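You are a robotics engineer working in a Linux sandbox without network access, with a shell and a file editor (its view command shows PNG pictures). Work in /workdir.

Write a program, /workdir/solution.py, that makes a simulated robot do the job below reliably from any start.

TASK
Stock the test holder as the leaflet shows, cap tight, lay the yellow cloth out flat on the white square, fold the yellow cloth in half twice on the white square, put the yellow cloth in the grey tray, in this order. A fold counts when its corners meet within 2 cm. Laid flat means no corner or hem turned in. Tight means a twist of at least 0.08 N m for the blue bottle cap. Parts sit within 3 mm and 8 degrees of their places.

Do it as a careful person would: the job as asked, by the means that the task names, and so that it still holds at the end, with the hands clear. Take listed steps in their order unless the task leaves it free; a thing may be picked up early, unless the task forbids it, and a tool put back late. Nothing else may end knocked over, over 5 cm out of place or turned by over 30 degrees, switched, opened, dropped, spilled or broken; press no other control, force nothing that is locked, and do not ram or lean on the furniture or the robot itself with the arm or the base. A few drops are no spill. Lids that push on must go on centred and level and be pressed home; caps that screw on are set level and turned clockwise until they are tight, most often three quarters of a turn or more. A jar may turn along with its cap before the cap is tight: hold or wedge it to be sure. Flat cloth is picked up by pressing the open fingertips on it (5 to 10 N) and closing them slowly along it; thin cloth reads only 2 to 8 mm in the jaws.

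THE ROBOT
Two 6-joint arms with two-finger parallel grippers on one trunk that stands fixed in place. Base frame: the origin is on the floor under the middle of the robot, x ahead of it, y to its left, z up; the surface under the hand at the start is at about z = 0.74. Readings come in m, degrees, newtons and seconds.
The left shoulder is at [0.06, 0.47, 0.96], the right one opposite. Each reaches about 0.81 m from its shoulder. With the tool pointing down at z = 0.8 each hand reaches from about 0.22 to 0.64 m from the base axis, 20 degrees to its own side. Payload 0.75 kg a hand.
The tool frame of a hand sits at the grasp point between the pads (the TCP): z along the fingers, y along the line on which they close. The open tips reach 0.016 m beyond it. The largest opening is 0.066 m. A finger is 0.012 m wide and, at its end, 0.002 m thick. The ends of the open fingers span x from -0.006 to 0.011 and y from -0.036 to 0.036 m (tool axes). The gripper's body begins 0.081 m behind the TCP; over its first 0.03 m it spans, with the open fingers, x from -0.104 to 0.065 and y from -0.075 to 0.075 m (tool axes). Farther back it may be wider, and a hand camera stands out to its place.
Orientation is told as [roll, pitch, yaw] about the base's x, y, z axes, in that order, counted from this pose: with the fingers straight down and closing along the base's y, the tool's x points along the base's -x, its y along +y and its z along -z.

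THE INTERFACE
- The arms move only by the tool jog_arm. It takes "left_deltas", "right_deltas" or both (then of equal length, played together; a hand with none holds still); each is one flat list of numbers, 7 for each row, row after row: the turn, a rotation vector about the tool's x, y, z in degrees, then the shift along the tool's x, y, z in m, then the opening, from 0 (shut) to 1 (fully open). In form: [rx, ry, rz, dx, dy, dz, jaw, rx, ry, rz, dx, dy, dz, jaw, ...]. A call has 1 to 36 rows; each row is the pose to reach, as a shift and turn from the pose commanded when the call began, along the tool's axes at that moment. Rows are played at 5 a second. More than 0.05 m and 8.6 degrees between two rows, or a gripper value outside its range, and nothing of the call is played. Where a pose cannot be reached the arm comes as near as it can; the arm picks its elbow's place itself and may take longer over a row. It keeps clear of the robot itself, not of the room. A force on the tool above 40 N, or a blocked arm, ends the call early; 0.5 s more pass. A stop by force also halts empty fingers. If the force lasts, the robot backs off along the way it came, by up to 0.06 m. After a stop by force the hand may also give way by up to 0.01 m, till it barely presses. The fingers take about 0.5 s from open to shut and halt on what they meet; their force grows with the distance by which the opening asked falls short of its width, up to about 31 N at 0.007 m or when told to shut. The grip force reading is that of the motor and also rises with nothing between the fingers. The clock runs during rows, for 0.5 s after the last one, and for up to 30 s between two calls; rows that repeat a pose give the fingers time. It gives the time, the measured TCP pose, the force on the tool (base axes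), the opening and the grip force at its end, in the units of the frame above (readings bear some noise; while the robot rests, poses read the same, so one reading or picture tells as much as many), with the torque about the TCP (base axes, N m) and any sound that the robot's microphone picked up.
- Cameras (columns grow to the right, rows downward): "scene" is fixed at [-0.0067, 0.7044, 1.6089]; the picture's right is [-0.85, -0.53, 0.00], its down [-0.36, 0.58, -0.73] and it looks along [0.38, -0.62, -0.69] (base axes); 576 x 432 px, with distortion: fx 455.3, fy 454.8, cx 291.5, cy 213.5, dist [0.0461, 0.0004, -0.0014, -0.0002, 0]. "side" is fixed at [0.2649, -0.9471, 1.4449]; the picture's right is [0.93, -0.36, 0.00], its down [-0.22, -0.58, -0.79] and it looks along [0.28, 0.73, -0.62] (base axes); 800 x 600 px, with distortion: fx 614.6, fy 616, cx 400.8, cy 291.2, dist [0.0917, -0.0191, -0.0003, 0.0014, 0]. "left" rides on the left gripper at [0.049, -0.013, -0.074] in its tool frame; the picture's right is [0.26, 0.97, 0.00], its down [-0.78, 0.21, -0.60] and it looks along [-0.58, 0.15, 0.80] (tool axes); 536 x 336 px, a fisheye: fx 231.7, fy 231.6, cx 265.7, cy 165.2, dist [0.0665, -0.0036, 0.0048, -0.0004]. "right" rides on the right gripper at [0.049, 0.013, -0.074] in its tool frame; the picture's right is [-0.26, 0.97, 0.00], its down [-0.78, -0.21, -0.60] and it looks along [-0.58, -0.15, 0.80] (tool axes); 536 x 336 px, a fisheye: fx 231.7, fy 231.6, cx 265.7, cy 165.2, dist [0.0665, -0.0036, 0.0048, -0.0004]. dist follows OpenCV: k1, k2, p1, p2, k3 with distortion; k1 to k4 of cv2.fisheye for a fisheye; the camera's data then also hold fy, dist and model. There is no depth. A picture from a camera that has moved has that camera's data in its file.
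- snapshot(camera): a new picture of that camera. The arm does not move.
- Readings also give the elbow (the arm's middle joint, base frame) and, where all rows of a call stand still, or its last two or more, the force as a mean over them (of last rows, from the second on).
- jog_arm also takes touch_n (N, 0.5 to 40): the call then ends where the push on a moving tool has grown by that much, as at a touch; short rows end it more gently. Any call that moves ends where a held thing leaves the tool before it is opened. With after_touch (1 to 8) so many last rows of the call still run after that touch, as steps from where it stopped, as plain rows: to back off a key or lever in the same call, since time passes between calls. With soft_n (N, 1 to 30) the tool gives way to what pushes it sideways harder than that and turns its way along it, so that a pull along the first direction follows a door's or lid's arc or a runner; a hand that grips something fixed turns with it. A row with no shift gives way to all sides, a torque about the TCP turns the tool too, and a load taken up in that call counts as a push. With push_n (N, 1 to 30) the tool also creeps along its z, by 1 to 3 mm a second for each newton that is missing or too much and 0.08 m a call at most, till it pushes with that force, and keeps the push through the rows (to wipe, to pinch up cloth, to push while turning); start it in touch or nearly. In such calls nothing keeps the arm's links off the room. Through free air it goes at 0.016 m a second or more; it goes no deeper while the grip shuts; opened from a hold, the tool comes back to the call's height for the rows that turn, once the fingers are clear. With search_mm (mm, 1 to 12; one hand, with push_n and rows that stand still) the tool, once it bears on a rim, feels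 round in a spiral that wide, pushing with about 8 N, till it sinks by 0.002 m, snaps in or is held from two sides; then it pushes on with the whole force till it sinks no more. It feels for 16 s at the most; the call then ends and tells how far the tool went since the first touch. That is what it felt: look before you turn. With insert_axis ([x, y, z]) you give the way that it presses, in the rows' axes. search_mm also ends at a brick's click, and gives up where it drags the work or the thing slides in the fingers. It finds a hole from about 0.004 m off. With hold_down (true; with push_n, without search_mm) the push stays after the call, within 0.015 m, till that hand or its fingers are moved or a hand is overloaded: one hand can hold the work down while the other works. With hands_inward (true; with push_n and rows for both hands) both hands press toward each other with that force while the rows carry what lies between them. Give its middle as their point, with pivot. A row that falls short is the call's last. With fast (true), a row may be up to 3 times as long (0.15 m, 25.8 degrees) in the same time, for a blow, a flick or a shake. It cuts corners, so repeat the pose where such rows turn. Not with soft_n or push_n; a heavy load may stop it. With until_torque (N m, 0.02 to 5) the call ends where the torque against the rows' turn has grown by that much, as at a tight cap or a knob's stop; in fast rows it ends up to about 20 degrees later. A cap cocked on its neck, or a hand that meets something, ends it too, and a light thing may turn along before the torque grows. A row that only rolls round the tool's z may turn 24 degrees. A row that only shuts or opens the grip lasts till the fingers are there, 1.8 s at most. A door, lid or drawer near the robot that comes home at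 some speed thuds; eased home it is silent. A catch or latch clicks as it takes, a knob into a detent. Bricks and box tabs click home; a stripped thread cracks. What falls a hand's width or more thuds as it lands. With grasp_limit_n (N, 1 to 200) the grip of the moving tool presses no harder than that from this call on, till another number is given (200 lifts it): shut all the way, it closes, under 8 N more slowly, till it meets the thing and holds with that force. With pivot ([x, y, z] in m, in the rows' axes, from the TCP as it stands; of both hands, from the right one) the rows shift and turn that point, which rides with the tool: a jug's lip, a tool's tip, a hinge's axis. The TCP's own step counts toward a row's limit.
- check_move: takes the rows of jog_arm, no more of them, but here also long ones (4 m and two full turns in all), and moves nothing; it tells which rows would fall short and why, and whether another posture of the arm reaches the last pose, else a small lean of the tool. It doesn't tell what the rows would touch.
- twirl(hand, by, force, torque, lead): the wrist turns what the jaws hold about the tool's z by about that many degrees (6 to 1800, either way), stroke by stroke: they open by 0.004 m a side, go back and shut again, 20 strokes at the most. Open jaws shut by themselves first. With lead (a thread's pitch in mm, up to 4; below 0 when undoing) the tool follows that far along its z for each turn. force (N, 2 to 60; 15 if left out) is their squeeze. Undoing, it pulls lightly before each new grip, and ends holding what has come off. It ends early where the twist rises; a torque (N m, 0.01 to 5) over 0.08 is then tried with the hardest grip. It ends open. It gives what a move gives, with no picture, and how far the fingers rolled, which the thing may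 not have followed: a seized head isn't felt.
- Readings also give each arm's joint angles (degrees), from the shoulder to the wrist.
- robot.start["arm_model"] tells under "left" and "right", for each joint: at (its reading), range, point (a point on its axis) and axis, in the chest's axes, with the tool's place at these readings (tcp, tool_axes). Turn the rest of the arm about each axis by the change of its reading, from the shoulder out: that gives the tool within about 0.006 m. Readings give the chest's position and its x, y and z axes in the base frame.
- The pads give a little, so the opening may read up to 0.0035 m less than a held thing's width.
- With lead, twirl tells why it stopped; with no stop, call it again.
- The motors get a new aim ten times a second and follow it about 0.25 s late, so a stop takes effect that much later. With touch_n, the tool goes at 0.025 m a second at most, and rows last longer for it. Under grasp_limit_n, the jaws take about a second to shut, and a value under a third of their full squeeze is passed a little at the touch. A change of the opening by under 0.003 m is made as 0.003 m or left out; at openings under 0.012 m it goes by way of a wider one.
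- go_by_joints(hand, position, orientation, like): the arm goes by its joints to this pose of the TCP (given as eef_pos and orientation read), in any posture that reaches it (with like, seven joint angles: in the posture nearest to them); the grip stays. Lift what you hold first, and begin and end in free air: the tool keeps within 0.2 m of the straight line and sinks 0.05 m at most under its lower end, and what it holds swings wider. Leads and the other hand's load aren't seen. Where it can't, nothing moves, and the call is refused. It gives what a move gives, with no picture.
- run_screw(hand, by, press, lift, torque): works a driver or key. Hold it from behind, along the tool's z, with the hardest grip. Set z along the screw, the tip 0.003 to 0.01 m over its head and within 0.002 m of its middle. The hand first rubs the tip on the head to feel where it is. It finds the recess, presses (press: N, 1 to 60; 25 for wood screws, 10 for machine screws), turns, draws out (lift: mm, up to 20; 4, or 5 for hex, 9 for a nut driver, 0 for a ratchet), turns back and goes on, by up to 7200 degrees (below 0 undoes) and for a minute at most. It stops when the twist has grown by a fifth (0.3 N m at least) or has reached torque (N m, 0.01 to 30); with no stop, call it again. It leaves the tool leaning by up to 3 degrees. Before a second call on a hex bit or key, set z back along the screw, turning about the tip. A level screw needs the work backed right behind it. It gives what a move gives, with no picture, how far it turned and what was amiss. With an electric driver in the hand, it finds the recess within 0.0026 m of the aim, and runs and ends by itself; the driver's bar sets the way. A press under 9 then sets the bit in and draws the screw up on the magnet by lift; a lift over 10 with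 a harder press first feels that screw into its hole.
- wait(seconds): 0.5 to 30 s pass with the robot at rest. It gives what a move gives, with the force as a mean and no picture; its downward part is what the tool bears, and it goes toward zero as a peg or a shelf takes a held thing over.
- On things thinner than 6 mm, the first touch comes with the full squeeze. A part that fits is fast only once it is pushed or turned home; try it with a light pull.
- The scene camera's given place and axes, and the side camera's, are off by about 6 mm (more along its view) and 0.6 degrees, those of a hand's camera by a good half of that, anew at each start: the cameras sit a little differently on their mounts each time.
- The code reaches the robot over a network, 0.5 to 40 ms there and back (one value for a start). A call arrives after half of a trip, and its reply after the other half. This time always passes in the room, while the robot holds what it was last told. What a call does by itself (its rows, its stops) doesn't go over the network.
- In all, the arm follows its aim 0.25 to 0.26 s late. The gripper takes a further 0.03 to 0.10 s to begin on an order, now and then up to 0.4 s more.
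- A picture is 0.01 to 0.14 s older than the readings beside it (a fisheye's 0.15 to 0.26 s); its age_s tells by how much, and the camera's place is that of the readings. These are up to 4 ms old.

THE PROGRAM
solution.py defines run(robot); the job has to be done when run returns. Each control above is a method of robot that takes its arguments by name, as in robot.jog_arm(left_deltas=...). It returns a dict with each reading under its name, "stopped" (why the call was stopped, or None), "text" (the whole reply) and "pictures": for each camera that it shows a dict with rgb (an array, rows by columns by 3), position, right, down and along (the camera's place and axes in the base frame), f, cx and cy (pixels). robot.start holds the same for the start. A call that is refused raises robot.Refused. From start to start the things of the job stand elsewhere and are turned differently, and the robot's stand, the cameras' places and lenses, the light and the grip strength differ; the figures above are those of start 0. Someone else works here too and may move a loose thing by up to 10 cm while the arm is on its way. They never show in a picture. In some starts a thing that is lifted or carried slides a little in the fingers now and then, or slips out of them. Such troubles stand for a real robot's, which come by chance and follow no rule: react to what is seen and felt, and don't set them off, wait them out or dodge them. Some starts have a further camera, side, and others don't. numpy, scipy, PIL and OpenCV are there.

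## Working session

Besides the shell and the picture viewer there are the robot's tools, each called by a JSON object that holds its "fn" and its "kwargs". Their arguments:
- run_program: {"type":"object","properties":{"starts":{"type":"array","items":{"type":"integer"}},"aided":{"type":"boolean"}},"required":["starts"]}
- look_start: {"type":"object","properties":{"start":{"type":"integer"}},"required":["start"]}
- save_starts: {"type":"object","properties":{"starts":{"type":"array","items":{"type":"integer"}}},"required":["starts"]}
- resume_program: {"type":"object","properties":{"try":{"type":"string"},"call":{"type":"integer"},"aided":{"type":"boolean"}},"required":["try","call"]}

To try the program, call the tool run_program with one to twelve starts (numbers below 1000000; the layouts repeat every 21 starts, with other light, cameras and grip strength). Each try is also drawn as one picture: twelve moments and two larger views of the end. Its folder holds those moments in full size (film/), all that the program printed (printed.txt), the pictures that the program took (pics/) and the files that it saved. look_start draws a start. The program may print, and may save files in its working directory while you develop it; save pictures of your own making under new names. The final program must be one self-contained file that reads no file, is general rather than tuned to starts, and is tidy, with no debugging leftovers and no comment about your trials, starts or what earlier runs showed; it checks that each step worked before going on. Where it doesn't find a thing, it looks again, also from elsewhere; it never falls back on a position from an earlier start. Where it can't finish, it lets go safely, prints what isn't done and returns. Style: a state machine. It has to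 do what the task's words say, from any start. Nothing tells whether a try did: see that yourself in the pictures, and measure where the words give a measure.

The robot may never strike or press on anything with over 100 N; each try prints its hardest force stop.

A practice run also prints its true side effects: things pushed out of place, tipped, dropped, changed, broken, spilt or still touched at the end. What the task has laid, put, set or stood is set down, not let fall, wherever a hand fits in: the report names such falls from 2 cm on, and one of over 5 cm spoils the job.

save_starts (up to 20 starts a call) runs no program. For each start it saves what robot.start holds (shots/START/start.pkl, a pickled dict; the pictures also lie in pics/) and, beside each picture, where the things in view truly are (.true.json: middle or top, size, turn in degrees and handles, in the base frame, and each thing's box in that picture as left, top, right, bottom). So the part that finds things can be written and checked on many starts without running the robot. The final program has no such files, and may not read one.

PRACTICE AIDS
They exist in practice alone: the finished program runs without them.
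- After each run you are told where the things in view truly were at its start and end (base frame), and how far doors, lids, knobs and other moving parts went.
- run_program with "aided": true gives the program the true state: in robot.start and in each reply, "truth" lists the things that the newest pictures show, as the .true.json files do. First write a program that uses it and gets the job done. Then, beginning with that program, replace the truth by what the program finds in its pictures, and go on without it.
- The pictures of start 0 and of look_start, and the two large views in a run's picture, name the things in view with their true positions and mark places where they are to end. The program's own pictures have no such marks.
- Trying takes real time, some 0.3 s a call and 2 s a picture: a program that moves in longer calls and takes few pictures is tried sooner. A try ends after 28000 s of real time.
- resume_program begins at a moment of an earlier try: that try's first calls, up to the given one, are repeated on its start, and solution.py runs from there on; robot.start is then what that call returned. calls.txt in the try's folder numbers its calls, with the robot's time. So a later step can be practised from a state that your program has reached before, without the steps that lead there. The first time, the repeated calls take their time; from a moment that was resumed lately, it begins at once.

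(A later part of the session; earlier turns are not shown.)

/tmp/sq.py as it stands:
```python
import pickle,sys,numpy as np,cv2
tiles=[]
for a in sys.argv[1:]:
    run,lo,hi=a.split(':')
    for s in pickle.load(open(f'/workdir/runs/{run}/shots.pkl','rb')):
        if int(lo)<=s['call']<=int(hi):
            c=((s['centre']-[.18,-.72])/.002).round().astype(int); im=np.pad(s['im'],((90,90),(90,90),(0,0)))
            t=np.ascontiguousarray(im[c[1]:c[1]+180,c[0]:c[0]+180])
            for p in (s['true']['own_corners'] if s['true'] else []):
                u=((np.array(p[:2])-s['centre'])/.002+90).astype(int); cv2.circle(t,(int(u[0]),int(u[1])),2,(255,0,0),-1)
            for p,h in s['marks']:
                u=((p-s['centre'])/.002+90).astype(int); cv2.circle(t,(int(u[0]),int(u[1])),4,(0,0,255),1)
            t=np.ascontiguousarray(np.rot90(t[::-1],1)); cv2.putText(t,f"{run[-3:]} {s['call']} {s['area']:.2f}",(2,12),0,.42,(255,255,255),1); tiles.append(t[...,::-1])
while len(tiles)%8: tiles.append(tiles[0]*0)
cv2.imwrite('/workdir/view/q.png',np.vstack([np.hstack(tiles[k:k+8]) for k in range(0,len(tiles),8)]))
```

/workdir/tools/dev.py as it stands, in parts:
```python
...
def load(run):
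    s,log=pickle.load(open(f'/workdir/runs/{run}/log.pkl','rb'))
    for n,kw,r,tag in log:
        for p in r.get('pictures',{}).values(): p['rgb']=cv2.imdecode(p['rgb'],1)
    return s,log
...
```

```bash
cd /workdir; cat /tmp/ff.py; sed -i "s#runs/0[^/]*/log.pkl#runs/0[678]*/log.pkl#" /tmp/ff.py; python3 /tmp/ff.py 2>&1 | grep -E "076|080|start" | tail -40 | cut -c1-260; diff <(awk '/^class FirstFold/,/^class SecondFold/' /tmp/src_076/i_cloth.py) <(awk '/^class FirstFold/,/^class SecondFold/' src/i_cloth.py); diff <(awk '/^class Pinch/,/^class EdgePinch/' /tmp/src_076/i_cloth.py) <(awk '/^class Pinch/,/^class EdgePinch/' src/i_cloth.py)
```

```text
import pickle,sys,re,glob,numpy as np
np.set_printoptions(precision=0,suppress=True,linewidth=200)
for d in sorted(glob.glob('/workdir/runs/0[56][0-9]_*'))+[]:
    try: S=pickle.load(open(d+'/shots.pkl','rb')); L=open(d+'/out.txt').read().split('\n')
    except Exception: continue
    call=None
    for i,l in enumerate(L):
        if 'CLOTH' in l: call=int(l.split()[0])
        if 'FirstFold' in l and 'turn' in l:
            k=[j for j,s in enumerate(S) if s['call']==call]
            if not k or k[0]+1>=len(S) or not S[k[0]]['true']: continue
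            A=np.array(S[k[0]]['true']['own_corners'])[:,:2]*1e3; B=np.array(S[k[0]+1]['true']['own_corners'])[:,:2]*1e3
            o=np.argsort(A[:,0]); near,far=o[:2],o[2:]
            nl,nr=near[np.argsort(-A[near,1])]; fl,fr=far[np.argsort(-A[far,1])]
            sp=[m[0]*1e3 for m in S[k[0]]['marks']]
            off=[sp[0][0]-(A[nl,0]+A[fl,0])/2,sp[1][0]-(A[nr,0]+A[fr,0])/2]
            took=[x for x in L[i:i+6] if 'took' in x]
            print(d[-12:],call,re.findall(r"\], (-?\d+)\)",l),'sq y',round(A[:,1].mean()),'spot-mid',np.array(off),'near T-B',B[nr]-B[fr],'far T-B',B[nl]-B[fl],re.findall(r"0\.00\d+",took[0]) if took else '')
066_start105 527 ['90', '90'] sq y 34 spot-mid [-11. -10.] near T-B [ 5. -3.] far T-B [ 3. -2.] ['0.0021', '0.0021']
066_start107 425 ['89', '89'] sq y 90 spot-mid [2. 7.] near T-B [5. 1.] far T-B [3. 4.] ['0.002', '0.002']
066_start108 528 ['90', '90'] sq y 68 spot-mid [-3. -5.] near T-B [-6. -1.] far T-B [-8.  1.] ['0.0017', '0.0018']
066_start108 658 ['90', '90'] sq y 85 spot-mid [-3. -3.] near T-B [5. 2.] far T-B [-2.  1.] ['0.002', '0.0018']
066_start112 760 ['-86', '78'] sq y 270 spot-mid [-3. -4.] near T-B [-18. -10.] far T-B [-19.  10.] ['0.0021', '0.0017']
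066_start114 452 ['92', '92'] sq y 84 spot-mid [-1.  2.] near T-B [12. 26.] far T-B [16. -3.] ['0.0022', '0.002']
066_start114 620 ['89', '89'] sq y 77 spot-mid [-3.  1.] near T-B [1. 2.] far T-B [1. 8.] ['0.002', '0.002']
066_start116 572 ['89', '89'] sq y 163 spot-mid [-2. -2.] near T-B [-5. -2.] far T-B [-4.  7.] ['0.0019', '0.0019']
067_start118 455 ['90', '90'] sq y 62 spot-mid [3. 2.] near T-B [-6. -1.] far T-B [-9. 11.] ['0.0022', '0.002']
067_start121 577 ['91', '91'] sq y 116 spot-mid [6. 3.] near T-B [-6. -3.] far T-B [-5. 10.] ['0.002', '0.0018']
067_start122 786 ['-87', '93'] sq y 76 spot-mid [-14. -11.] near T-B [-5. -5.] far T-B [-10.   7.] ['0.0018', '0.0019']
067_start123 455 ['91', '91'] sq y 69 spot-mid [-3. -2.] near T-B [-5. -1.] far T-B [-3.  9.] ['0.0015', '0.0019']
067_start124 535 ['-90', '90'] sq y 169 spot-mid [-6.  0.] near T-B [0. 2.] far T-B [ 0. -2.] ['0.0019', '0.0017']
067_start127 721 ['-89', '83'] sq y 268 spot-mid [ 3. -2.] near T-B [-6. -6.] far T-B [-8.  1.] ['0.0023', '0.0021']
067_start134 580 ['90', '90'] sq y 175 spot-mid [ 7. -2.] near T-B [1. 2.] far T-B [14. 17.] ['0.0021', '0.0021']
067_start134 922 ['90', '90'] sq y 169 spot-mid [ 4. -3.] near T-B [-3. -7.] far T-B [-5.  7.] ['0.0021', '0.0021']
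6c6
<     INSET, SPREAD, SHIFT = 0.0045, 0.004, -0.003
---
>     INSET, SPREAD, SHIFTS = 0.0045, 0.004, (-0.009, -0.003)
14c14
<         self.fall = [(start + self.way * 0.005, self.HANG + 0.025, 1.0), (self.end - self.way * 0.02, 0.024, 1.0), (self.end, 0.01, 1.0)]
---
>         self.fall = [(start + self.way * 0.005, self.HANG + max(0.6 * spare - 0.011, 0.004), 1.0), (self.end - self.way * 0.02, 0.024, 1.0), (self.end, 0.01, 1.0)]
25,26c25,26
<         for arm, side, flips, least_lean in zip(hands.place.arms, (along + 90, along - 90), ((180, 0), (180,)), (-40, 32)):
<             spot = outline.midway(outline.centre + flat(side) * (outline.reach(outline.centre, side) - 0.025), along) + flat(along) * cls.SHIFT
---
>         for arm, side, shift, flips, least_lean in zip(hands.place.arms, (along + 90, along - 90), cls.SHIFTS, ((180, 0), (180,)), (-40, 32)):
>             spot = outline.midway(outline.centre + flat(side) * (outline.reach(outline.centre, side) - 0.025), along) + flat(along) * shift
47,48c47,48
<         hands.lead(self.ways(self.leave[:1], width)[0], opening=0.02)
<         hands.lead(self.ways(self.leave[1:], width)[0], step=0.012)
---
>         self.follow(self.leave[:1], width, Arm.STEP, opening=0.02)
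>         self.follow(self.leave[1:], width, 0.012)
16c16,17
<         shift = self.inward * (0.0 if edge is None else np.clip(edge + inset - corner, -0.012, 0.012))
---
>         askew = abs(self.pose[1][:, 1] @ self.inward) * self.hands.OPENING / 2
>         shift = self.inward * (0.0 if edge is None else np.clip(edge + inset + askew - corner, -0.012, 0.012))
```

```bash
cd /workdir; for r in runs/076_* runs/080_*; do awk -v r=$r '/CLOTH/{prev=$0} /true open/{pt=$0; if(f){print r, "  ->", substr(prev,1,110); print "         ", substr($0,1,120); f=0}} /^   FirstFold/{f=1; print r, substr($0,1,90), "| before", substr(pt,5,70)}' $r/out.txt; done | sed 's#runs/##' | cut -c1-200
```

```text
076_start200    FirstFold 2.6 [('l', [440, 294], 90), ('r', [432, 57], 90)] turn -90 way [ 0. -1.] | before true open 0.98 top 10 d3 [247, 249, 252, 252, 349, 358] dxy [247, 249,
076_start200   -> 498 764.2 CLOTH 1 0.52  [434, 123] -2 [263, 259, 257] [125, 127, 127] gaps [2, 3, 7, 4] sq 136 tray 528 
              true open 0.5 top 12 d3 [5, 9, 254, 257, 258, 260] dxy [5, 9, 254, 257, 258, 260] z [1, 5, 2, 2]
076_start202    FirstFold 2.9 [('l', [430, 187], 92), ('r', [437, -50], 92)] turn -92 way [ 0. -1.] | before true open 1.0 top 10 d3 [249, 249, 253, 258, 355, 358] dxy [249, 249, 
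076_start202   -> 378 560.0 CLOTH 1 0.51  [439, 98] -1 [265, 262, 265] [125, 121, 123] gaps [2, 8, 11, 5] sq 135 tray 619 
              true open 0.5 top 14 d3 [9, 13, 248, 255, 257, 264] dxy [9, 13, 248, 255, 257, 264] z [1, 3, 4, 3]
076_start203    FirstFold 4.8 [('l', [418, 373], -90), ('r', [420, 138], 82)] turn -90 way [ 0. -1.] | before true open 0.98 top 11 d3 [242, 253, 255, 255, 353, 358] dxy [242, 253,
076_start203   -> 635 932.9 CLOTH 1 0.52  [442, 203] -6 [260, 257, 256] [136, 126, 129] gaps [6, 13, 9, 7] sq 163 tray 519 
              true open 0.53 top 16 d3 [10, 31, 252, 255, 256, 261] dxy [10, 31, 252, 255, 256, 261] z [2, 3, 1, 4]
076_start203    FirstFold 5.4 [('l', [425, 388], -92), ('r', [417, 149], 80)] turn -88 way [ 0. -1.] | before true open 0.98 top 9 d3 [247, 255, 256, 259, 357, 363] dxy [247, 255, 
076_start203   -> 925 1382.6 CLOTH 1 0.5  [437, 190] 3 [262, 259, 259] [117, 121, 123] gaps [6, 10, 3, 11] sq 167 tray 522 
              true open 0.5 top 18 d3 [8, 13, 253, 258, 258, 264] dxy [8, 13, 253, 258, 258, 264] z [1, 1, 1, 1]
076_start203    FirstFold 5.0 [('l', [420, 378], -90), ('r', [417, 139], 82)] turn -90 way [ 0. -1.] | before true open 0.99 top 10 d3 [248, 248, 254, 257, 353, 359] dxy [248, 248,
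076_start203   -> 1164 1818.4 CLOTH None 0.52  [439, 191] -4 [278, 269, 261] [121, 128, 123] gaps [18, 12, 15, 19] sq 168 tray 5
              true open 0.52 top 21 d3 [25, 29, 230, 252, 256, 277] dxy [25, 29, 230, 252, 256, 277] z [1, 1, 1, 1]
076_start204    FirstFold 5.4 [('l', [418, 381], -92), ('r', [412, 148], 80)] turn -88 way [ 0. -1.] | before true open 1.0 top 7 d3 [251, 255, 257, 258, 361, 361] dxy [251, 255, 2
076_start204   -> 501 718.5 CLOTH 1 0.5  [429, 198] -2 [264, 261, 261] [119, 121, 125] gaps [8, 6, 8, 7] sq 159 tray 509 
              true open 0.51 top 12 d3 [11, 11, 250, 258, 259, 267] dxy [11, 11, 250, 258, 259, 267] z [1, 1, 1, 2]
076_start204    FirstFold 5.7 [('l', [417, 385], -93), ('r', [405, 156], 79)] turn -87 way [ 0. -1.] | before true open 1.0 top 13 d3 [242, 247, 256, 258, 351, 359] dxy [242, 247, 
076_start204   -> 733 1104.9 CLOTH None 0.49  [430, 185] -4 [271, 266, 263] [115, 124, 115] gaps [14, 15, 6, 22] sq 174 tray 492
              true open 0.5 top 23 d3 [17, 23, 237, 253, 256, 272] dxy [17, 22, 237, 253, 256, 272] z [7, 1, 1, 1]
076_start205    FirstFold 2.9 [('l', [433, 244], 92), ('r', [439, 3], 92)] turn -92 way [ 0. -1.] | before true open 1.0 top 8 d3 [252, 252, 254, 258, 359, 360] dxy [252, 252, 2
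076_start205   -> 547 815.3 CLOTH 1 0.52  [441, 100] -2 [263, 261, 261] [123, 126, 129] gaps [6, 3, 6, 8] sq 135 tray 551 
              true open 0.52 top 10 d3 [9, 10, 250, 255, 258, 263] dxy [9, 9, 250, 255, 258, 263] z [1, 3, 1, 1]
076_start205    FirstFold 2.9 [('l', [447, 233], -88), ('r', [453, -9], 92)] turn -92 way [ 0. -1.] | before true open 1.0 top 8 d3 [249, 252, 257, 257, 358, 360] dxy [249, 252, 2
076_start205   -> 919 1455.3 CLOTH 1 0.52  [441, 101] -1 [263, 259, 263] [127, 129, 127] gaps [3, 4, 8, 8] sq 132 tray 551 
              true open 0.52 top 9 d3 [8, 10, 250, 256, 256, 262] dxy [8, 10, 250, 256, 256, 262] z [1, 2, 1, 1]
076_start206    FirstFold 3.0 [('l', [423, 187], 91), ('r', [430, -45], 91)] turn -91 way [ 0. -1.] | before true open 0.99 top 11 d3 [241, 253, 254, 255, 349, 360] dxy [241, 253,
076_start206   -> 469 691.6 CLOTH None 0.48  [427, 113] -2 [245, 257, 257] [122, 120, 125] gaps [2, 3, 17, 13] sq 133 tray 637 
              true open 0.51 top 13 d3 [5, 7, 249, 250, 252, 253] dxy [5, 6, 249, 250, 252, 253] z [3, 7, 11, 13]
076_start206    FirstFold 3.0 [('l', [421, 189], 90), ('r', [425, -44], 90)] turn -90 way [ 0. -1.] | before true open 0.99 top 10 d3 [242, 251, 253, 254, 353, 354] dxy [242, 251,
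076_start206   -> 616 961.7 CLOTH 1 0.49  [424, 115] 0 [251, 261, 261] [125, 119, 125] gaps [4, 3, 4, 8] sq 135 tray 636 
              true open 0.5 top 11 d3 [8, 11, 251, 254, 255, 258] dxy [4, 7, 251, 254, 255, 258] z [6, 2, 1, 11]
076_start207    FirstFold 2.9 [('l', [428, 185], 91), ('r', [429, -48], 91)] turn -91 way [ 0. -1.] | before true open 0.97 top 11 d3 [249, 249, 250, 251, 347, 360] dxy [249, 249,
076_start207   -> 470 704.7 CLOTH 1 0.52  [428, 102] -1 [267, 263, 259] [129, 123, 121] gaps [7, 8, 13, 6] sq 139 tray 580 
              true open 0.5 top 12 d3 [8, 19, 246, 253, 259, 266] dxy [8, 16, 246, 253, 259, 266] z [1, 11, 2, 1]
076_start207    FirstFold 3.0 [('l', [419, 187], 91), ('r', [423, -48], 91)] turn -91 way [ 0. -1.] | before true open 0.98 top 15 d3 [245, 250, 255, 257, 353, 359] dxy [245, 250,
076_start207   -> 735 1151.7 CLOTH 1 0.52  [430, 98] 0 [265, 263, 263] [127, 125, 125] gaps [3, 7, 7, 4] sq 134 tray 573 
              true open 0.49 top 14 d3 [9, 18, 249, 257, 257, 264] dxy [9, 17, 249, 257, 257, 264] z [2, 8, 1, 1]
076_start207    FirstFold 2.9 [('l', [430, 193], 88), ('r', [419, -43], 88)] turn -88 way [ 0. -1.] | before true open 0.94 top 19 d3 [243, 247, 252, 253, 350, 354] dxy [243, 247,
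076_start208    FirstFold 2.7 [('l', [430, 295], -90), ('r', [432, 52], 90)] turn -90 way [ 0. -1.] | before true open 1.0 top 9 d3 [250, 255, 256, 258, 357, 363] dxy [250, 255, 2
076_start208   -> 561 859.2 CLOTH 1 0.54  [432, 121] 0 [263, 263, 261] [127, 131, 129] gaps [3, 4, 7, 8] sq 138 tray 537 
              true open 0.51 top 10 d3 [4, 9, 255, 257, 258, 260] dxy [4, 9, 255, 257, 258, 260] z [1, 1, 1, 3]
076_start209    FirstFold 2.8 [('l', [443, 185], -90), ('r', [444, -53], 90)] turn -90 way [ 0. -1.] | before true open 0.99 top 12 d3 [241, 248, 249, 254, 349, 352] dxy [241, 248,
076_start209   -> 545 807.3 CLOTH 1 0.52  [435, 100] -1 [261, 261, 259] [127, 125, 127] gaps [4, 5, 9, 7] sq 134 tray 582 
              true open 0.51 top 11 d3 [10, 12, 251, 252, 254, 256] dxy [10, 11, 251, 252, 254, 256] z [5, 3, 3, 1]
076_start210    FirstFold 2.8 [('l', [483, 141], -87), ('r', [498, -91], 93)] turn -93 way [ 0. -1.] | before true open 0.99 top 9 d3 [245, 252, 253, 253, 353, 357] dxy [245, 252, 
076_start210   -> 550 861.8 CLOTH None 0.94  [490, 29] 0 [225, 237, 239] [257, 251, 257] gaps [13, 9, 23, 7] sq 142 tray 647 
              true open 0.9 top 15 d3 [216, 234, 254, 255, 334, 345] dxy [216, 234, 254, 255, 334, 345] z [1, 1, 7, 1]
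076_start210    FirstFold 2.8 [('l', [469, 145], -90), ('r', [475, -90], 90)] turn -90 way [ 0. -1.] | before true open 0.98 top 9 d3 [240, 247, 255, 255, 349, 356] dxy [240, 247, 
076_start210   -> 641 1006.9 CLOTH 1 0.52  [466, 116] 1 [265, 263, 263] [127, 125, 130] gaps [10, 7, 4, 8] sq 146 tray 669 
              true open 0.5 top 13 d3 [2, 5, 253, 254, 256, 257] dxy [2, 3, 253, 254, 256, 257] z [2, 5, 1, 1]
076_start211    FirstFold 5.3 [('l', [430, 386], -94), ('r', [409, 150], 78)] turn -86 way [ 0. -1.] | before true open 0.98 top 11 d3 [247, 251, 252, 254, 352, 358] dxy [247, 251,
076_start211   -> 757 1089.8 CLOTH 1 0.48  [436, 197] -6 [256, 264, 254] [116, 122, 126] gaps [7, 14, 12, 13] sq 164 tray 501 
              true open 0.48 top 20 d3 [16, 23, 245, 251, 253, 260] dxy [14, 22, 245, 251, 253, 260] z [1, 9, 1, 5]
080_start298    FirstFold 2.8 [('l', [437, 293], -92), ('r', [434, 54], 88)] turn -88 way [ 0. -1.] | before true open 1.0 top 10 d3 [250, 256, 256, 257, 360, 361] dxy [250, 256, 
080_start298   -> 341 540.5 CLOTH None 0.53  [428, 122] 3 [259, 270, 262] [115, 128, 130] gaps [11, 11, 13, 15] sq 144 tray 527 
              true open 0.52 top 20 d3 [18, 35, 240, 256, 257, 273] dxy [16, 34, 240, 256, 257, 273] z [1, 9, 1, 9]
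080_start299    FirstFold 2.9 [('l', [418, 182], -90), ('r', [427, -55], 90)] turn -90 way [ 0. -1.] | before true open 1.0 top 9 d3 [246, 250, 253, 258, 356, 357] dxy [246, 250, 2
080_start299   -> 193 296.3 CLOTH 1 0.52  [432, 105] 2 [265, 265, 263] [125, 125, 131] gaps [11, 5, 2, 9] sq 140 tray 645 
              true open 0.52 top 16 d3 [8, 26, 247, 252, 257, 262] dxy [6, 26, 247, 252, 257, 262] z [5, 3, 2, 7]
080_start299    FirstFold 2.9 [('l', [420, 186], -89), ('r', [430, -47], 91)] turn -91 way [ 0. -1.] | before true open 0.99 top 10 d3 [249, 249, 254, 257, 355, 359] dxy [249, 249,
080_start299   -> 439 697.3 CLOTH 1 0.53  [434, 103] 2 [264, 267, 263] [130, 126, 132] gaps [10, 5, 5, 12] sq 138 tray 643 
              true open 0.52 top 16 d3 [14, 29, 242, 256, 257, 271] dxy [14, 28, 242, 256, 257, 271] z [4, 1, 7, 1]
080_start300    FirstFold 2.9 [('l', [442, 185], -90), ('r', [445, -52], 90)] turn -90 way [ 0. -1.] | before true open 0.98 top 8 d3 [246, 251, 252, 256, 351, 360] dxy [246, 251, 
080_start300   -> 209 306.1 CLOTH 1 0.51  [436, 118] 0 [265, 265, 263] [125, 121, 127] gaps [3, 7, 11, 7] sq 134 tray 648 
              true open 0.5 top 17 d3 [5, 22, 250, 255, 259, 263] dxy [5, 22, 250, 255, 258, 263] z [1, 4, 2, 2]
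080_start300    FirstFold 2.9 [('l', [439, 198], -88), ('r', [452, -42], 92)] turn -92 way [ 0. -1.] | before true open 0.98 top 14 d3 [240, 248, 251, 254, 349, 353] dxy [240, 248,
080_start300   -> 416 608.0 CLOTH None 0.53  [428, 122] 1 [269, 270, 261] [127, 126, 133] gaps [9, 7, 8, 16] sq 146 tray 656 
              true open 0.53 top 16 d3 [18, 29, 241, 254, 257, 270] dxy [18, 29, 241, 254, 257, 270] z [1, 3, 2, 4]
080_start302    FirstFold 2.8 [('l', [438, 290], -90), ('r', [447, 51], 90)] turn -90 way [ 0. -1.] | before true open 0.99 top 16 d3 [245, 249, 250, 251, 350, 353] dxy [245, 248,
080_start302   -> 425 712.9 CLOTH None 0.53  [436, 116] 1 [259, 269, 265] [129, 125, 128] gaps [11, 8, 16, 19] sq 139 tray 527 
              true open 0.52 top 16 d3 [24, 41, 230, 251, 253, 274] dxy [21, 39, 230, 251, 253, 274] z [1, 15, 4, 13]
080_start302    FirstFold 2.8 [('l', [431, 290], -88), ('r', [442, 51], 92)] turn -92 way [ 0. -1.] | before true open 0.98 top 9 d3 [243, 254, 254, 254, 354, 357] dxy [243, 254, 
080_start302   -> 554 910.2 CLOTH 1 0.53  [437, 120] 3 [260, 269, 267] [124, 128, 129] gaps [10, 6, 12, 17] sq 139 tray 536 
              true open 0.52 top 17 d3 [19, 37, 235, 254, 254, 273] dxy [19, 35, 234, 253, 254, 273] z [1, 4, 1, 13]
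080_start303    FirstFold 2.9 [('l', [419, 194], -89), ('r', [427, -43], 91)] turn -91 way [ 0. -1.] | before true open 1.0 top 10 d3 [249, 252, 254, 258, 357, 359] dxy [249, 252, 
080_start303   -> 233 375.4 CLOTH None 0.54  [437, 107] 1 [262, 271, 267] [128, 129, 135] gaps [13, 6, 4, 18] sq 137 tray 601 
              true open 0.53 top 15 d3 [15, 31, 241, 254, 256, 269] dxy [13, 31, 241, 254, 256, 269] z [1, 1, 3, 10]
080_start303    FirstFold 2.9 [('l', [417, 190], -88), ('r', [430, -49], 92)] turn -92 way [ 0. -1.] | before true open 0.99 top 13 d3 [245, 253, 253, 256, 355, 358] dxy [245, 253,
080_start303   -> 436 723.3 CLOTH None 0.88  [423, 69] 4 [214, 222, 222] [257, 248, 260] gaps [11, 7, 8, 14] sq 156 tray 622 
              true open 0.85 top 16 d3 [201, 218, 254, 255, 327, 332] dxy [201, 218, 254, 255, 327, 332] z [3, 1, 1, 1]
080_start303    FirstFold 2.9 [('l', [444, 188], 90), ('r', [445, -49], 90)] turn -90 way [ 0. -1.] | before true open 0.96 top 8 d3 [241, 252, 253, 255, 350, 358] dxy [241, 252, 
080_start303   -> 566 916.6 CLOTH None 0.5  [440, 96] -2 [267, 265, 259] [125, 121, 115] gaps [6, 18, 15, 3] sq 140 tray 590 
              true open 0.51 top 27 d3 [9, 17, 250, 256, 259, 265] dxy [9, 17, 250, 256, 259, 265] z [1, 3, 4, 3]
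080_start304    FirstFold 3.9 [('l', [438, 298], -94), ('r', [430, 59], 70)] turn -86 way [ 0. -1.] | before true open 0.98 top 16 d3 [246, 251, 252, 254, 351, 359] dxy [246, 251,
080_start304   -> 353 542.3 CLOTH None 0.52  [437, 134] 2 [266, 269, 265] [129, 123, 121] gaps [7, 3, 11, 17] sq 136 tray 546 
              true open 0.5 top 20 d3 [10, 18, 249, 250, 251, 252] dxy [9, 14, 249, 250, 251, 252] z [4, 15, 3, 8]
080_start305    FirstFold 3.9 [('l', [438, 292], -91), ('r', [433, 53], 73)] turn -89 way [ 0. -1.] | before true open 0.98 top 12 d3 [240, 249, 252, 252, 346, 357] dxy [240, 249,
080_start305   -> 275 429.8 CLOTH None 0.53  [437, 110] -1 [245, 276, 259] [118, 121, 112] gaps [26, 14, 31, 33] sq 155 tray 521
              true open 0.52 top 24 d3 [50, 53, 217, 253, 256, 285] dxy [50, 52, 217, 252, 256, 285] z [1, 2, 1, 10]
080_start305    FirstFold 3.9 [('l', [433, 297], -94), ('r', [425, 56], 70)] turn -86 way [ 0. -1.] | before true open 0.99 top 21 d3 [235, 249, 256, 256, 351, 353] dxy [234, 249,
080_start305   -> 548 893.7 CLOTH None 0.9  [429, 178] 0 [226, 229, 223] [261, 249, 238] gaps [4, 21, 7, 9] sq 143 tray 644 
              true open 0.85 top 24 d3 [203, 217, 250, 255, 320, 336] dxy [202, 217, 250, 255, 320, 336] z [5, 1, 1, 18]
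```

```bash
cd /workdir; sed -i "s#sorted(glob.glob('/workdir/runs/0\[56\]\[0-9\]_\*'))+\[\]#sorted(glob.glob('/workdir/runs/076_*')+glob.glob('/workdir/runs/080_*'))#" /tmp/ff.py; python3 /tmp/ff.py 2>&1 | cut -c1-200; for r in 298 299 300 302 303; do grep -A4 "^   FirstFold" runs/080_start$r/out.txt | cut -c1-120; done | head -60; sed -n '/SecondFold/,/CLOTH/p' runs/080_start299/out.txt runs/080_start300/out.txt runs/080_start302/out.txt | cut -c1-170
```

```text
076_start200 468 ['90', '90'] sq y 173 spot-mid [-3. -1.] near T-B [-3. -4.] far T-B [-3.  8.] ['0.0016', '0.0016']
076_start202 352 ['92', '92'] sq y 69 spot-mid [ 3. -0.] near T-B [-9. -2.] far T-B [-6. 11.] ['0.0018', '0.002']
076_start203 605 ['-90', '82'] sq y 262 spot-mid [4. 1.] near T-B [ -7. -30.] far T-B [-6. -8.] ['0.0019', '0.0015']
076_start203 899 ['-92', '80'] sq y 273 spot-mid [4. 2.] near T-B [-6.  5.] far T-B [-6. 11.] ['0.0022', '0.0019']
076_start203 1138 ['-90', '82'] sq y 264 spot-mid [5. 3.] near T-B [-26. -12.] far T-B [-21.  13.] ['0.0019', '0.0015']
076_start204 470 ['-92', '80'] sq y 268 spot-mid [-8. -7.] near T-B [-9. -6.] far T-B [-8.  7.] 
076_start204 707 ['-93', '79'] sq y 272 spot-mid [-6. -2.] near T-B [-19. -12.] far T-B [-16.   6.] ['0.0017', '0.0019']
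076_start205 518 ['92', '92'] sq y 126 spot-mid [6. 4.] near T-B [-8. -4.] far T-B [-5.  8.] ['0.0016', '0.0018']
076_start205 890 ['-88', '92'] sq y 117 spot-mid [5. 2.] near T-B [-6. -5.] far T-B [-6.  8.] ['0.0019', '0.0019']
076_start206 440 ['91', '91'] sq y 66 spot-mid [-7. -9.] near T-B [-3. -4.] far T-B [-1.  6.] ['0.0021', '0.0015']
076_start206 586 ['90', '90'] sq y 69 spot-mid [-11.  -9.] near T-B [ 4. -1.] far T-B [ 3. -6.] ['0.0015', '0.0018']
076_start207 444 ['91', '91'] sq y 64 spot-mid [-4. -5.] near T-B [-7. -4.] far T-B [-12.  11.] ['0.0019', '0.0019']
076_start207 709 ['91', '91'] sq y 70 spot-mid [-5. -2.] near T-B [-8. -3.] far T-B [-7. 15.] ['0.0015', '0.0015']
076_start208 532 ['-90', '90'] sq y 170 spot-mid [-2. -3.] near T-B [-3. -3.] far T-B [-2.  9.] ['0.002', '0.002']
076_start209 516 ['-90', '90'] sq y 63 spot-mid [-0. -3.] near T-B [  1. -10.] far T-B [-3. 11.] ['0.002', '0.0017']
076_start210 519 ['-87', '93'] sq y 25 spot-mid [-9. -8.] near T-B [-234.   -3.] far T-B [-216.   -1.] ['0.0022']
076_start210 615 ['-90', '90'] sq y 25 spot-mid [-11.  -7.] near T-B [3. 0.] far T-B [ 1. -2.] ['0.0018', '0.0021']
076_start211 726 ['-94', '78'] sq y 272 spot-mid [2. 0.] near T-B [-10. -20.] far T-B [ -7. -12.] 
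080_start298 310 ['-92', '88'] sq y 175 spot-mid [-9. -4.] near T-B [16. -3.] far T-B [ 18. -29.] 
080_start299 163 ['-90', '90'] sq y 66 spot-mid [-6. -3.] near T-B [ 5. -3.] far T-B [ 11. -24.] ['0.0018', '0.0018']
080_start299 409 ['-89', '91'] sq y 72 spot-mid [-8. -1.] near T-B [14.  0.] far T-B [ 15. -24.] ['0.0018', '0.0018']
080_start300 183 ['-90', '90'] sq y 73 spot-mid [-4. -2.] near T-B [5. 1.] far T-B [  8. -20.] ['0.0018', '0.0018']
080_start300 387 ['-88', '92'] sq y 87 spot-mid [-4. -3.] near T-B [16. -9.] far T-B [ 14. -25.] ['0.0021', '0.0021']
080_start302 396 ['-90', '90'] sq y 179 spot-mid [-6. -1.] near T-B [21. -1.] far T-B [ 22. -32.] ['0.0019', '0.0019']
080_start302 528 ['-88', '92'] sq y 175 spot-mid [-4. -3.] near T-B [19.  0.] far T-B [ 20. -29.] ['0.0019', '0.0019']
080_start303 207 ['-89', '91'] sq y 73 spot-mid [-5. -2.] near T-B [13. -3.] far T-B [ 16. -26.] ['0.0019', '0.0022']
080_start303 406 ['-88', '92'] sq y 70 spot-mid [-5. -3.] near T-B [-217.  -17.] far T-B [-200.  -17.] ['0.0019']
080_start303 536 ['90', '90'] sq y 72 spot-mid [-5. -3.] near T-B [ 5. -8.] far T-B [  8. -15.] ['0.0016', '0.0019']
080_start304 327 ['-94', '70'] sq y 174 spot-mid [-3.  1.] near T-B [ 2. -9.] far T-B [  1. -14.] ['0.0021', '0.0018']
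080_start305 249 ['-91', '73'] sq y 170 spot-mid [-11.   1.] near T-B [-36. -38.] far T-B [-32.  39.] ['0.0019', '0.0019']
080_start305 521 ['-94', '70'] sq y 175 spot-mid [-6.  4.] near T-B [-202.   -3.] far T-B [-217.    3.] ['0.0022']
   FirstFold 2.8 [('l', [437, 293], -92), ('r', [434, 54], 88)] turn -88 way [ 0. -1.]
      edge [-6.5 -6.5 -6.5 -6.5 -6.5]
      edge [-0.5  0.   0.5  1.   1. ]
      closing stopped [('stopped in row 11 (right hand): the held thing left the tool; the commanded pose is now the mea
      closing stopped [('stopped in row 3 (left hand): the held thing left the tool; the commanded pose is now the measu
   FirstFold 2.9 [('l', [418, 182], -90), ('r', [427, -55], 90)] turn -90 way [ 0. -1.]
      edge [-11.5 -11.5 -11.  -11.  -11. ]
      edge [-8.5 -8.5 -9.  -9.  -9. ]
      closing stopped [('stopped in row 10 (right hand): the held thing left the tool; the commanded pose is now the mea
      closing stopped [('stopped in row 4 (left hand): the held thing left the tool; the commanded pose is now the measu
--
   FirstFold 2.9 [('l', [420, 186], -89), ('r', [430, -47], 91)] turn -91 way [ 0. -1.]
      edge [-12.5 -12.5 -12.5 -12.  -12. ]
      edge [-11.5 -11.5 -11.5 -11.5 -11.5]
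      closing stopped [('stopped in row 9 (right hand): the held thing left the tool; the commanded pose is now the meas
      closing stopped [('stopped in row 8 (left hand): the held thing left the tool; the commanded pose is now the measu
   FirstFold 2.9 [('l', [442, 185], -90), ('r', [445, -52], 90)] turn -90 way [ 0. -1.]
      edge [-6.5 -7.  -7.5 -8.  -8.5]
      edge [-9. -9. -9. -9. -9.]
      took 0.046 [('l', 0.0018), ('r', 0.0018)]
209 306.1 CLOTH 1 0.51  [436, 118] 0 [265, 265, 263] [125, 121, 127] gaps [3, 7, 11, 7] sq 134 tray 648 
--
   FirstFold 2.9 [('l', [439, 198], -88), ('r', [452, -42], 92)] turn -92 way [ 0. -1.]
      edge [-6.5 -7.  -7.  -7.5 -7.5]
      edge [-5.  -4.  -3.5 -4.  -4.5]
      closing stopped [('stopped in row 8 (left hand): the held thing left the tool; the commanded pose is now the measu
      took 0.046 [('l', 0.0021), ('r', 0.0021)]
   FirstFold 2.8 [('l', [438, 290], -90), ('r', [447, 51], 90)] turn -90 way [ 0. -1.]
      edge [-8.5 -8.5 -8.5 -9.  -9. ]
      edge [-8.5 -8.5 -8.  -7.5 -6.5]
      closing stopped [('stopped in row 13 (left hand): the held thing left the tool; the commanded pose is now the meas
      took 0.046 [('l', 0.0019), ('r', 0.0019)]
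--
   FirstFold 2.8 [('l', [431, 290], -88), ('r', [442, 51], 92)] turn -92 way [ 0. -1.]
      edge [-7.5 -7.5 -8.  -8.5 -9. ]
      edge [-9.5 -9.  -9.  -9.  -8.5]
      took 0.046 [('l', 0.0019), ('r', 0.0019)]
554 910.2 CLOTH 1 0.53  [437, 120] 3 [260, 269, 267] [124, 128, 129] gaps [10, 6, 12, 17] sq 139 tray 536 
   FirstFold 2.9 [('l', [419, 194], -89), ('r', [427, -43], 91)] turn -91 way [ 0. -1.]
      edge [-7.5 -7.5 -7.  -7.  -6.5]
      edge [-11. -11. -11. -11. -11.]
      took 0.046 [('l', 0.0019), ('r', 0.0022)]
233 375.4 CLOTH None 0.54  [437, 107] 1 [262, 271, 267] [128, 129, 135] gaps [13, 6, 4, 18] sq 137 tray 601 
--
   FirstFold 2.9 [('l', [417, 190], -88), ('r', [430, -49], 92)] turn -92 way [ 0. -1.]
      edge [-7.5 -7.  -6.5 -6.  -5.5]
      edge [-9.5 -9.5 -9.  -9.5 -9.5]
      lead stopped stopped in row 4 (left hand): the held thing left the tool; the commanded pose is now the measured on
      took 0.046 [('l', 0.0), ('r', 0.0019)]
--
   FirstFold 2.9 [('l', [444, 188], 90), ('r', [445, -49], 90)] turn -90 way [ 0. -1.]
      edge [-8.5 -8.5 -8.5 -8.5 -8.5]
      edge [-1.5 -1.5 -2.5 -4.  -5.5]
      closing stopped [('stopped in row 12 (right hand): the held thing left the tool; the commanded pose is now the mea
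      closing stopped [('stopped in row 3 (right hand): the held thing left the tool; the commanded pose is now the meas
   SecondFold 3.3 [('l', [331, 152], 92), ('r', [333, 57], 92)] turn 0 way [0.999 0.032]
      edge [-3.  -3.  -2.5 -2.  -1.5]
      edge [-0.5 -0.5 -0.5  0.   0.5]
      edge [-1.5 -2.  -2.5 -3.  -3.5]
      edge [1. 1. 1. 1. 1.]
      felt [1.2  2.62] 0.7
      shut [ 1.755 -4.278  1.997] [0.812 0.782 3.019]
      scraped [('l', 0.0021), ('r', 0.0021)]
      edge [31.5 30.5 30.  29.  28.5]
      under the corner 30
      edge [58.  56.  54.5 52.5 51. ]
      edge [50.5 50.  50.  50.  50.5]
      edge [51.  51.5 52.5 53.  53.5]
      edge [53.5 53.5 54.  54.  54. ]
      trails [-25, -20, -23, -24]
      edge [7.5 6.  4.  5.  5.5]
      edge [-4.  -4.  -3.5 -3.5 -3. ]
      far corner [562.648 173.077] 5.500000000000033 -3.499999999999986
    @ left 220 18.2 18.2 top 29 [0,59,5] [16,38,3] [-50,36,16] [-54,41,22] max 73
232 354.5 CLOTH None 0.23  [514, 108] 2 [105, 109, 102] [138, 134, 133] gaps [5, 21, 7, 17] sq 135 tray 650 
   SecondFold 3.3 [('l', [332, 152], 92), ('r', [336, 52], 92)] turn 0 way [0.999 0.036]
      edge [ 1.   0.5  0.  -0.5 -1. ]
      edge [-0.5 -0.5 -0.5 -0.5 -0.5]
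      edge [3.5 3.5 4.  4.  5. ]
      edge [0.  0.  0.5 0.5 0.5]
      felt [1.13 2.51] 0.7
      shut [ 2.164 -2.611  1.961] [ 3.076 -0.072  3.075]
      scraped [('l', 0.0021), ('r', 0.0018)]
      edge [23.5 24.5 25.  26.  26.5]
      under the corner 25
      edge [33.5 33.  32.  31.5 30.5]
      edge [30.5 29.5 28.  27.  26. ]
      edge [25.5 24.5 24.  23.  22. ]
      edge [21.5 21.  20.  20.  19.5]
      trails [-2, 2, 6, 10]
      edge [9.5 3.  3.5 4.5 4.5]
      edge [-4.5 -4.  -4.  -3.5 -3. ]
      far corner [566.628 169.826] 4.500000000000032 -3.9999999999999862
    @ left 466 18.2 17.5 top 28 [17,55,4] [-4,43,11] [-3,58,2] [19,50,1] max 26
478 755.4 CLOTH 2 0.26  [513, 108] 2 [139, 130, 125] [131, 129, 121] gaps [6, 17, 13, 8] sq 144 tray 644 
   SecondFold 3.4 [('l', [338, 168], 90), ('r', [336, 73], 90)] turn 0 way [1. 0.]
      edge [-1.  -1.  -1.  -1.  -0.5]
      edge [-0.5 -0.5 -0.5 -0.5 -0.5]
      edge [ 2.   1.   0.5 -0.5 -1. ]
      edge [1.  1.5 2.  2.  2. ]
      felt [1.5  2.83] 0.6
      shut [ 3.263 -2.274  2.352] [-4.359  1.898  5.452]
      scraped [('l', 0.0018), ('r', 0.0018)]
      edge [33.5 34.5 35.5 36.5 38. ]
      under the corner 36
      edge [6.  6.  6.5]
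      edge [6.  6.5 6.5 7.  7. ]
      edge [7.5 8.  7.  5.5 4.5]
      edge [4.  3.  2.  1.  0.5]
      trails [24, 23, 23, 28]
a corner was left behind
244 364.0 CLOTH 1 0.51  [419, 118] 0 [259, 257, 255] [126, 126, 128] gaps [3, 3, 4, 7] sq 148 tray 644 
   SecondFold 3.0 [('l', [333, 165], 93), ('r', [339, 71], 93)] turn 0 way [0.999 0.045]
      edge [ 0.  -0.5 -0.5 -1.  -1. ]
      edge [-0.5 -0.5 -0.5 -0.5 -0.5]
      edge [ 0.5  0.  -0.5 -0.5 -1. ]
      edge [0.5 0.5 0.5 0.5 0. ]
      felt [0.48 1.99] 0.8
      shut [ 1.294 -2.399  1.483] [1.182 0.242 3.265]
      scraped [('l', 0.0007), ('r', 0.0022)]
      shut [-2.334 -3.909  1.951]
      scraped [('l', 0.0015)]
      edge [-17.  -17.5 -18.  -19.  -20. ]
      under the corner -18
the fingers did not get hold of both layers
597 983.9 CLOTH 1 0.51  [436, 120] 3 [260, 257, 259] [124, 127, 129] gaps [12, 6, 9, 12] sq 138 tray 537 
```

```bash
cd /workdir; python3 /tmp/sq.py 080_start296:0:200 080_start302:130:400 080_start298:0:200 080_start301:0:260 080_start308:0:260 080_start297:0:300
```

```text
(no output)
```

View /workdir/view/q.png

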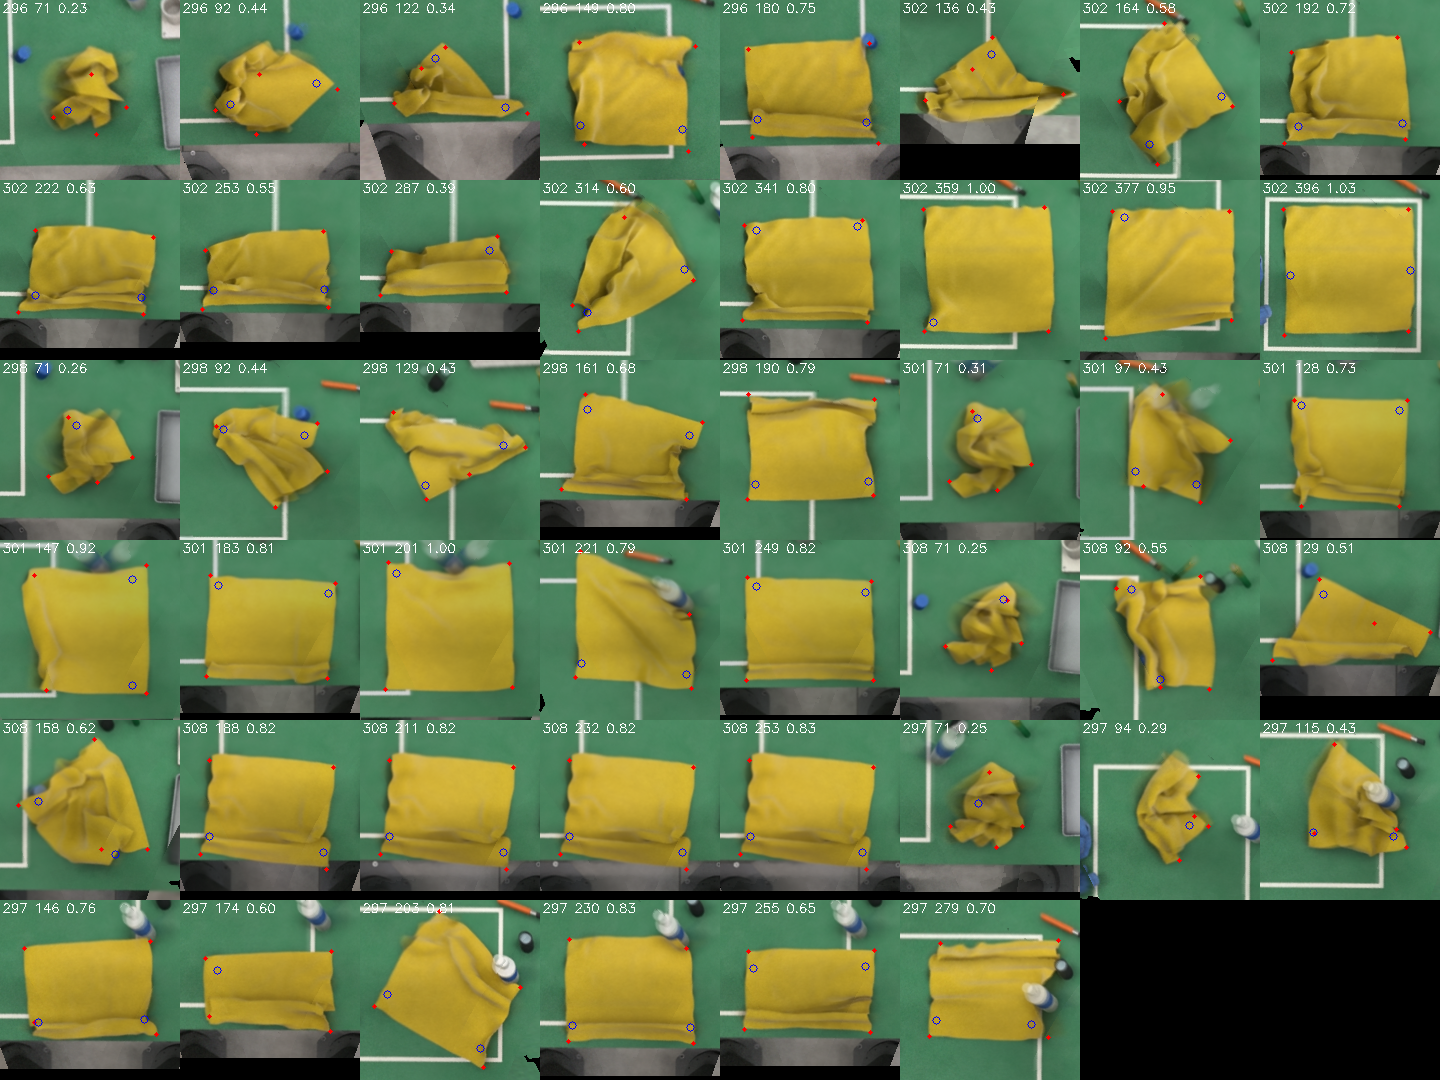

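```bash
cd /workdir; cat > /tmp/v7.py <<'E'
import pickle,sys,numpy as np,cv2
np.set_printoptions(precision=0,suppress=True,linewidth=200)
ims=[]
for a in sys.argv[1:]:
    run,lo,hi=a.split(':'); start,log=pickle.load(open(f'/workdir/runs/{run}/log.pkl','rb')); tip=None
    for k,(name,kw,q,tag) in enumerate(log):
        if 'left_eef_pos' in q: tip=np.array(q['left_eef_pos'])*1e3-[0,0,756]; rt=np.array(q['right_eef_pos'])*1e3-[0,0,756]
        if int(lo)<=k<=int(hi):
            if name=='snapshot':
                c=[t for t in q.get('truth') or [] if t['name']=='yellow cloth']
                if c: print(k,kw,*((np.array(c[0]['own_corners'])-[0,0,.74])*1e3))
                ims.append(cv2.imdecode(list(q['pictures'].values())[0]['rgb'],1)[...,::-1])
            else: print(k,name,tip,rt,q.get('left_opening'),q.get('right_opening'),q.get('stopped'))
while len(ims)%3: ims.append(ims[0]*0)
cv2.imwrite('/workdir/view/b.png',np.vstack([np.hstack(ims[k:k+3]) for k in range(0,len(ims),3)]))
E
python3 /tmp/v7.py 080_start299:210:220 080_start299:456:466 080_start300:226:228 | cut -c1-200
```

```text
210 wait [387. 166.  87.] [388.  50.  88.] 0.0021 0.0021 None
211 {'camera': 'right'} [550. 173.   6.] [557. 151.   3.] [386. 156.  96.] [385. 161.  97.]
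212 jog_arm [435. 167.  75.] [432.  53.  71.] 0.0021 0.0021 None
213 wait [436. 166.  74.] [433.  53.  71.] 0.0021 0.0021 None
214 {'camera': 'left'} [550. 173.   6.] [557. 151.   3.] [434. 157.  83.] [433. 162.  84.]
215 jog_arm [539. 173.  17.] [533.  62.  11.] 0.0021 0.0021 None
216 jog_arm [549. 176.  15.] [544.  59.   8.] 0.0182 0.0182 None
217 jog_arm [550. 175.  64.] [544.  58.  57.] 0.0182 0.0182 None
218 {'camera': 'left'} [551. 173.   5.] [567. 152.   3.] [501. 150.  16.] [497. 155.  22.]
219 {'camera': 'right'} [551. 173.   5.] [567. 152.   3.] [501. 150.  16.] [497. 155.  22.]
220 jog_arm [416. 299. 266.] [545.  58.  62.] 0.0661 0.0182 None
456 wait [391. 163.  90.] [395.  50.  86.] 0.0021 0.0018 None
457 {'camera': 'right'} [389. 158. 100.] [389. 150.  87.] [553. 170.   7.] [563. 150.   1.]
458 jog_arm [440. 165.  77.] [437.  53.  71.] 0.0021 0.0018 None
459 wait [441. 165.  78.] [438.  53.  71.] 0.0021 0.0018 None
460 {'camera': 'left'} [439. 161.  88.] [439. 153.  75.] [553. 170.   7.] [563. 150.   1.]
461 jog_arm [546. 174.  18.] [538.  61.  11.] 0.0021 0.0018 None
462 jog_arm [554. 173.  17.] [548.  59.   7.] 0.0182 0.0175 None
463 jog_arm [553. 173.  64.] [549.  60.  56.] 0.0182 0.0175 None
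464 {'camera': 'left'} [573. 170.   4.] [552. 158.  11.] [553. 173.   2.] [575. 165.   1.]
465 {'camera': 'right'} [573. 170.   4.] [552. 158.  11.] [553. 173.   2.] [575. 165.   1.]
466 jog_arm [422. 298. 265.] [551.  60.  59.] 0.0648 0.0175 None
226 wait [396. 180.  85.] [394.  69.  88.] 0.0018 0.0016 None
227 {'camera': 'right'} [541. 183.   1.] [544. 166.   3.] [396. 173.  97.] [395. 178.  98.]
228 jog_arm [332. 181.  21.] [332.  68.  24.] 0.0018 0.0016 None
```

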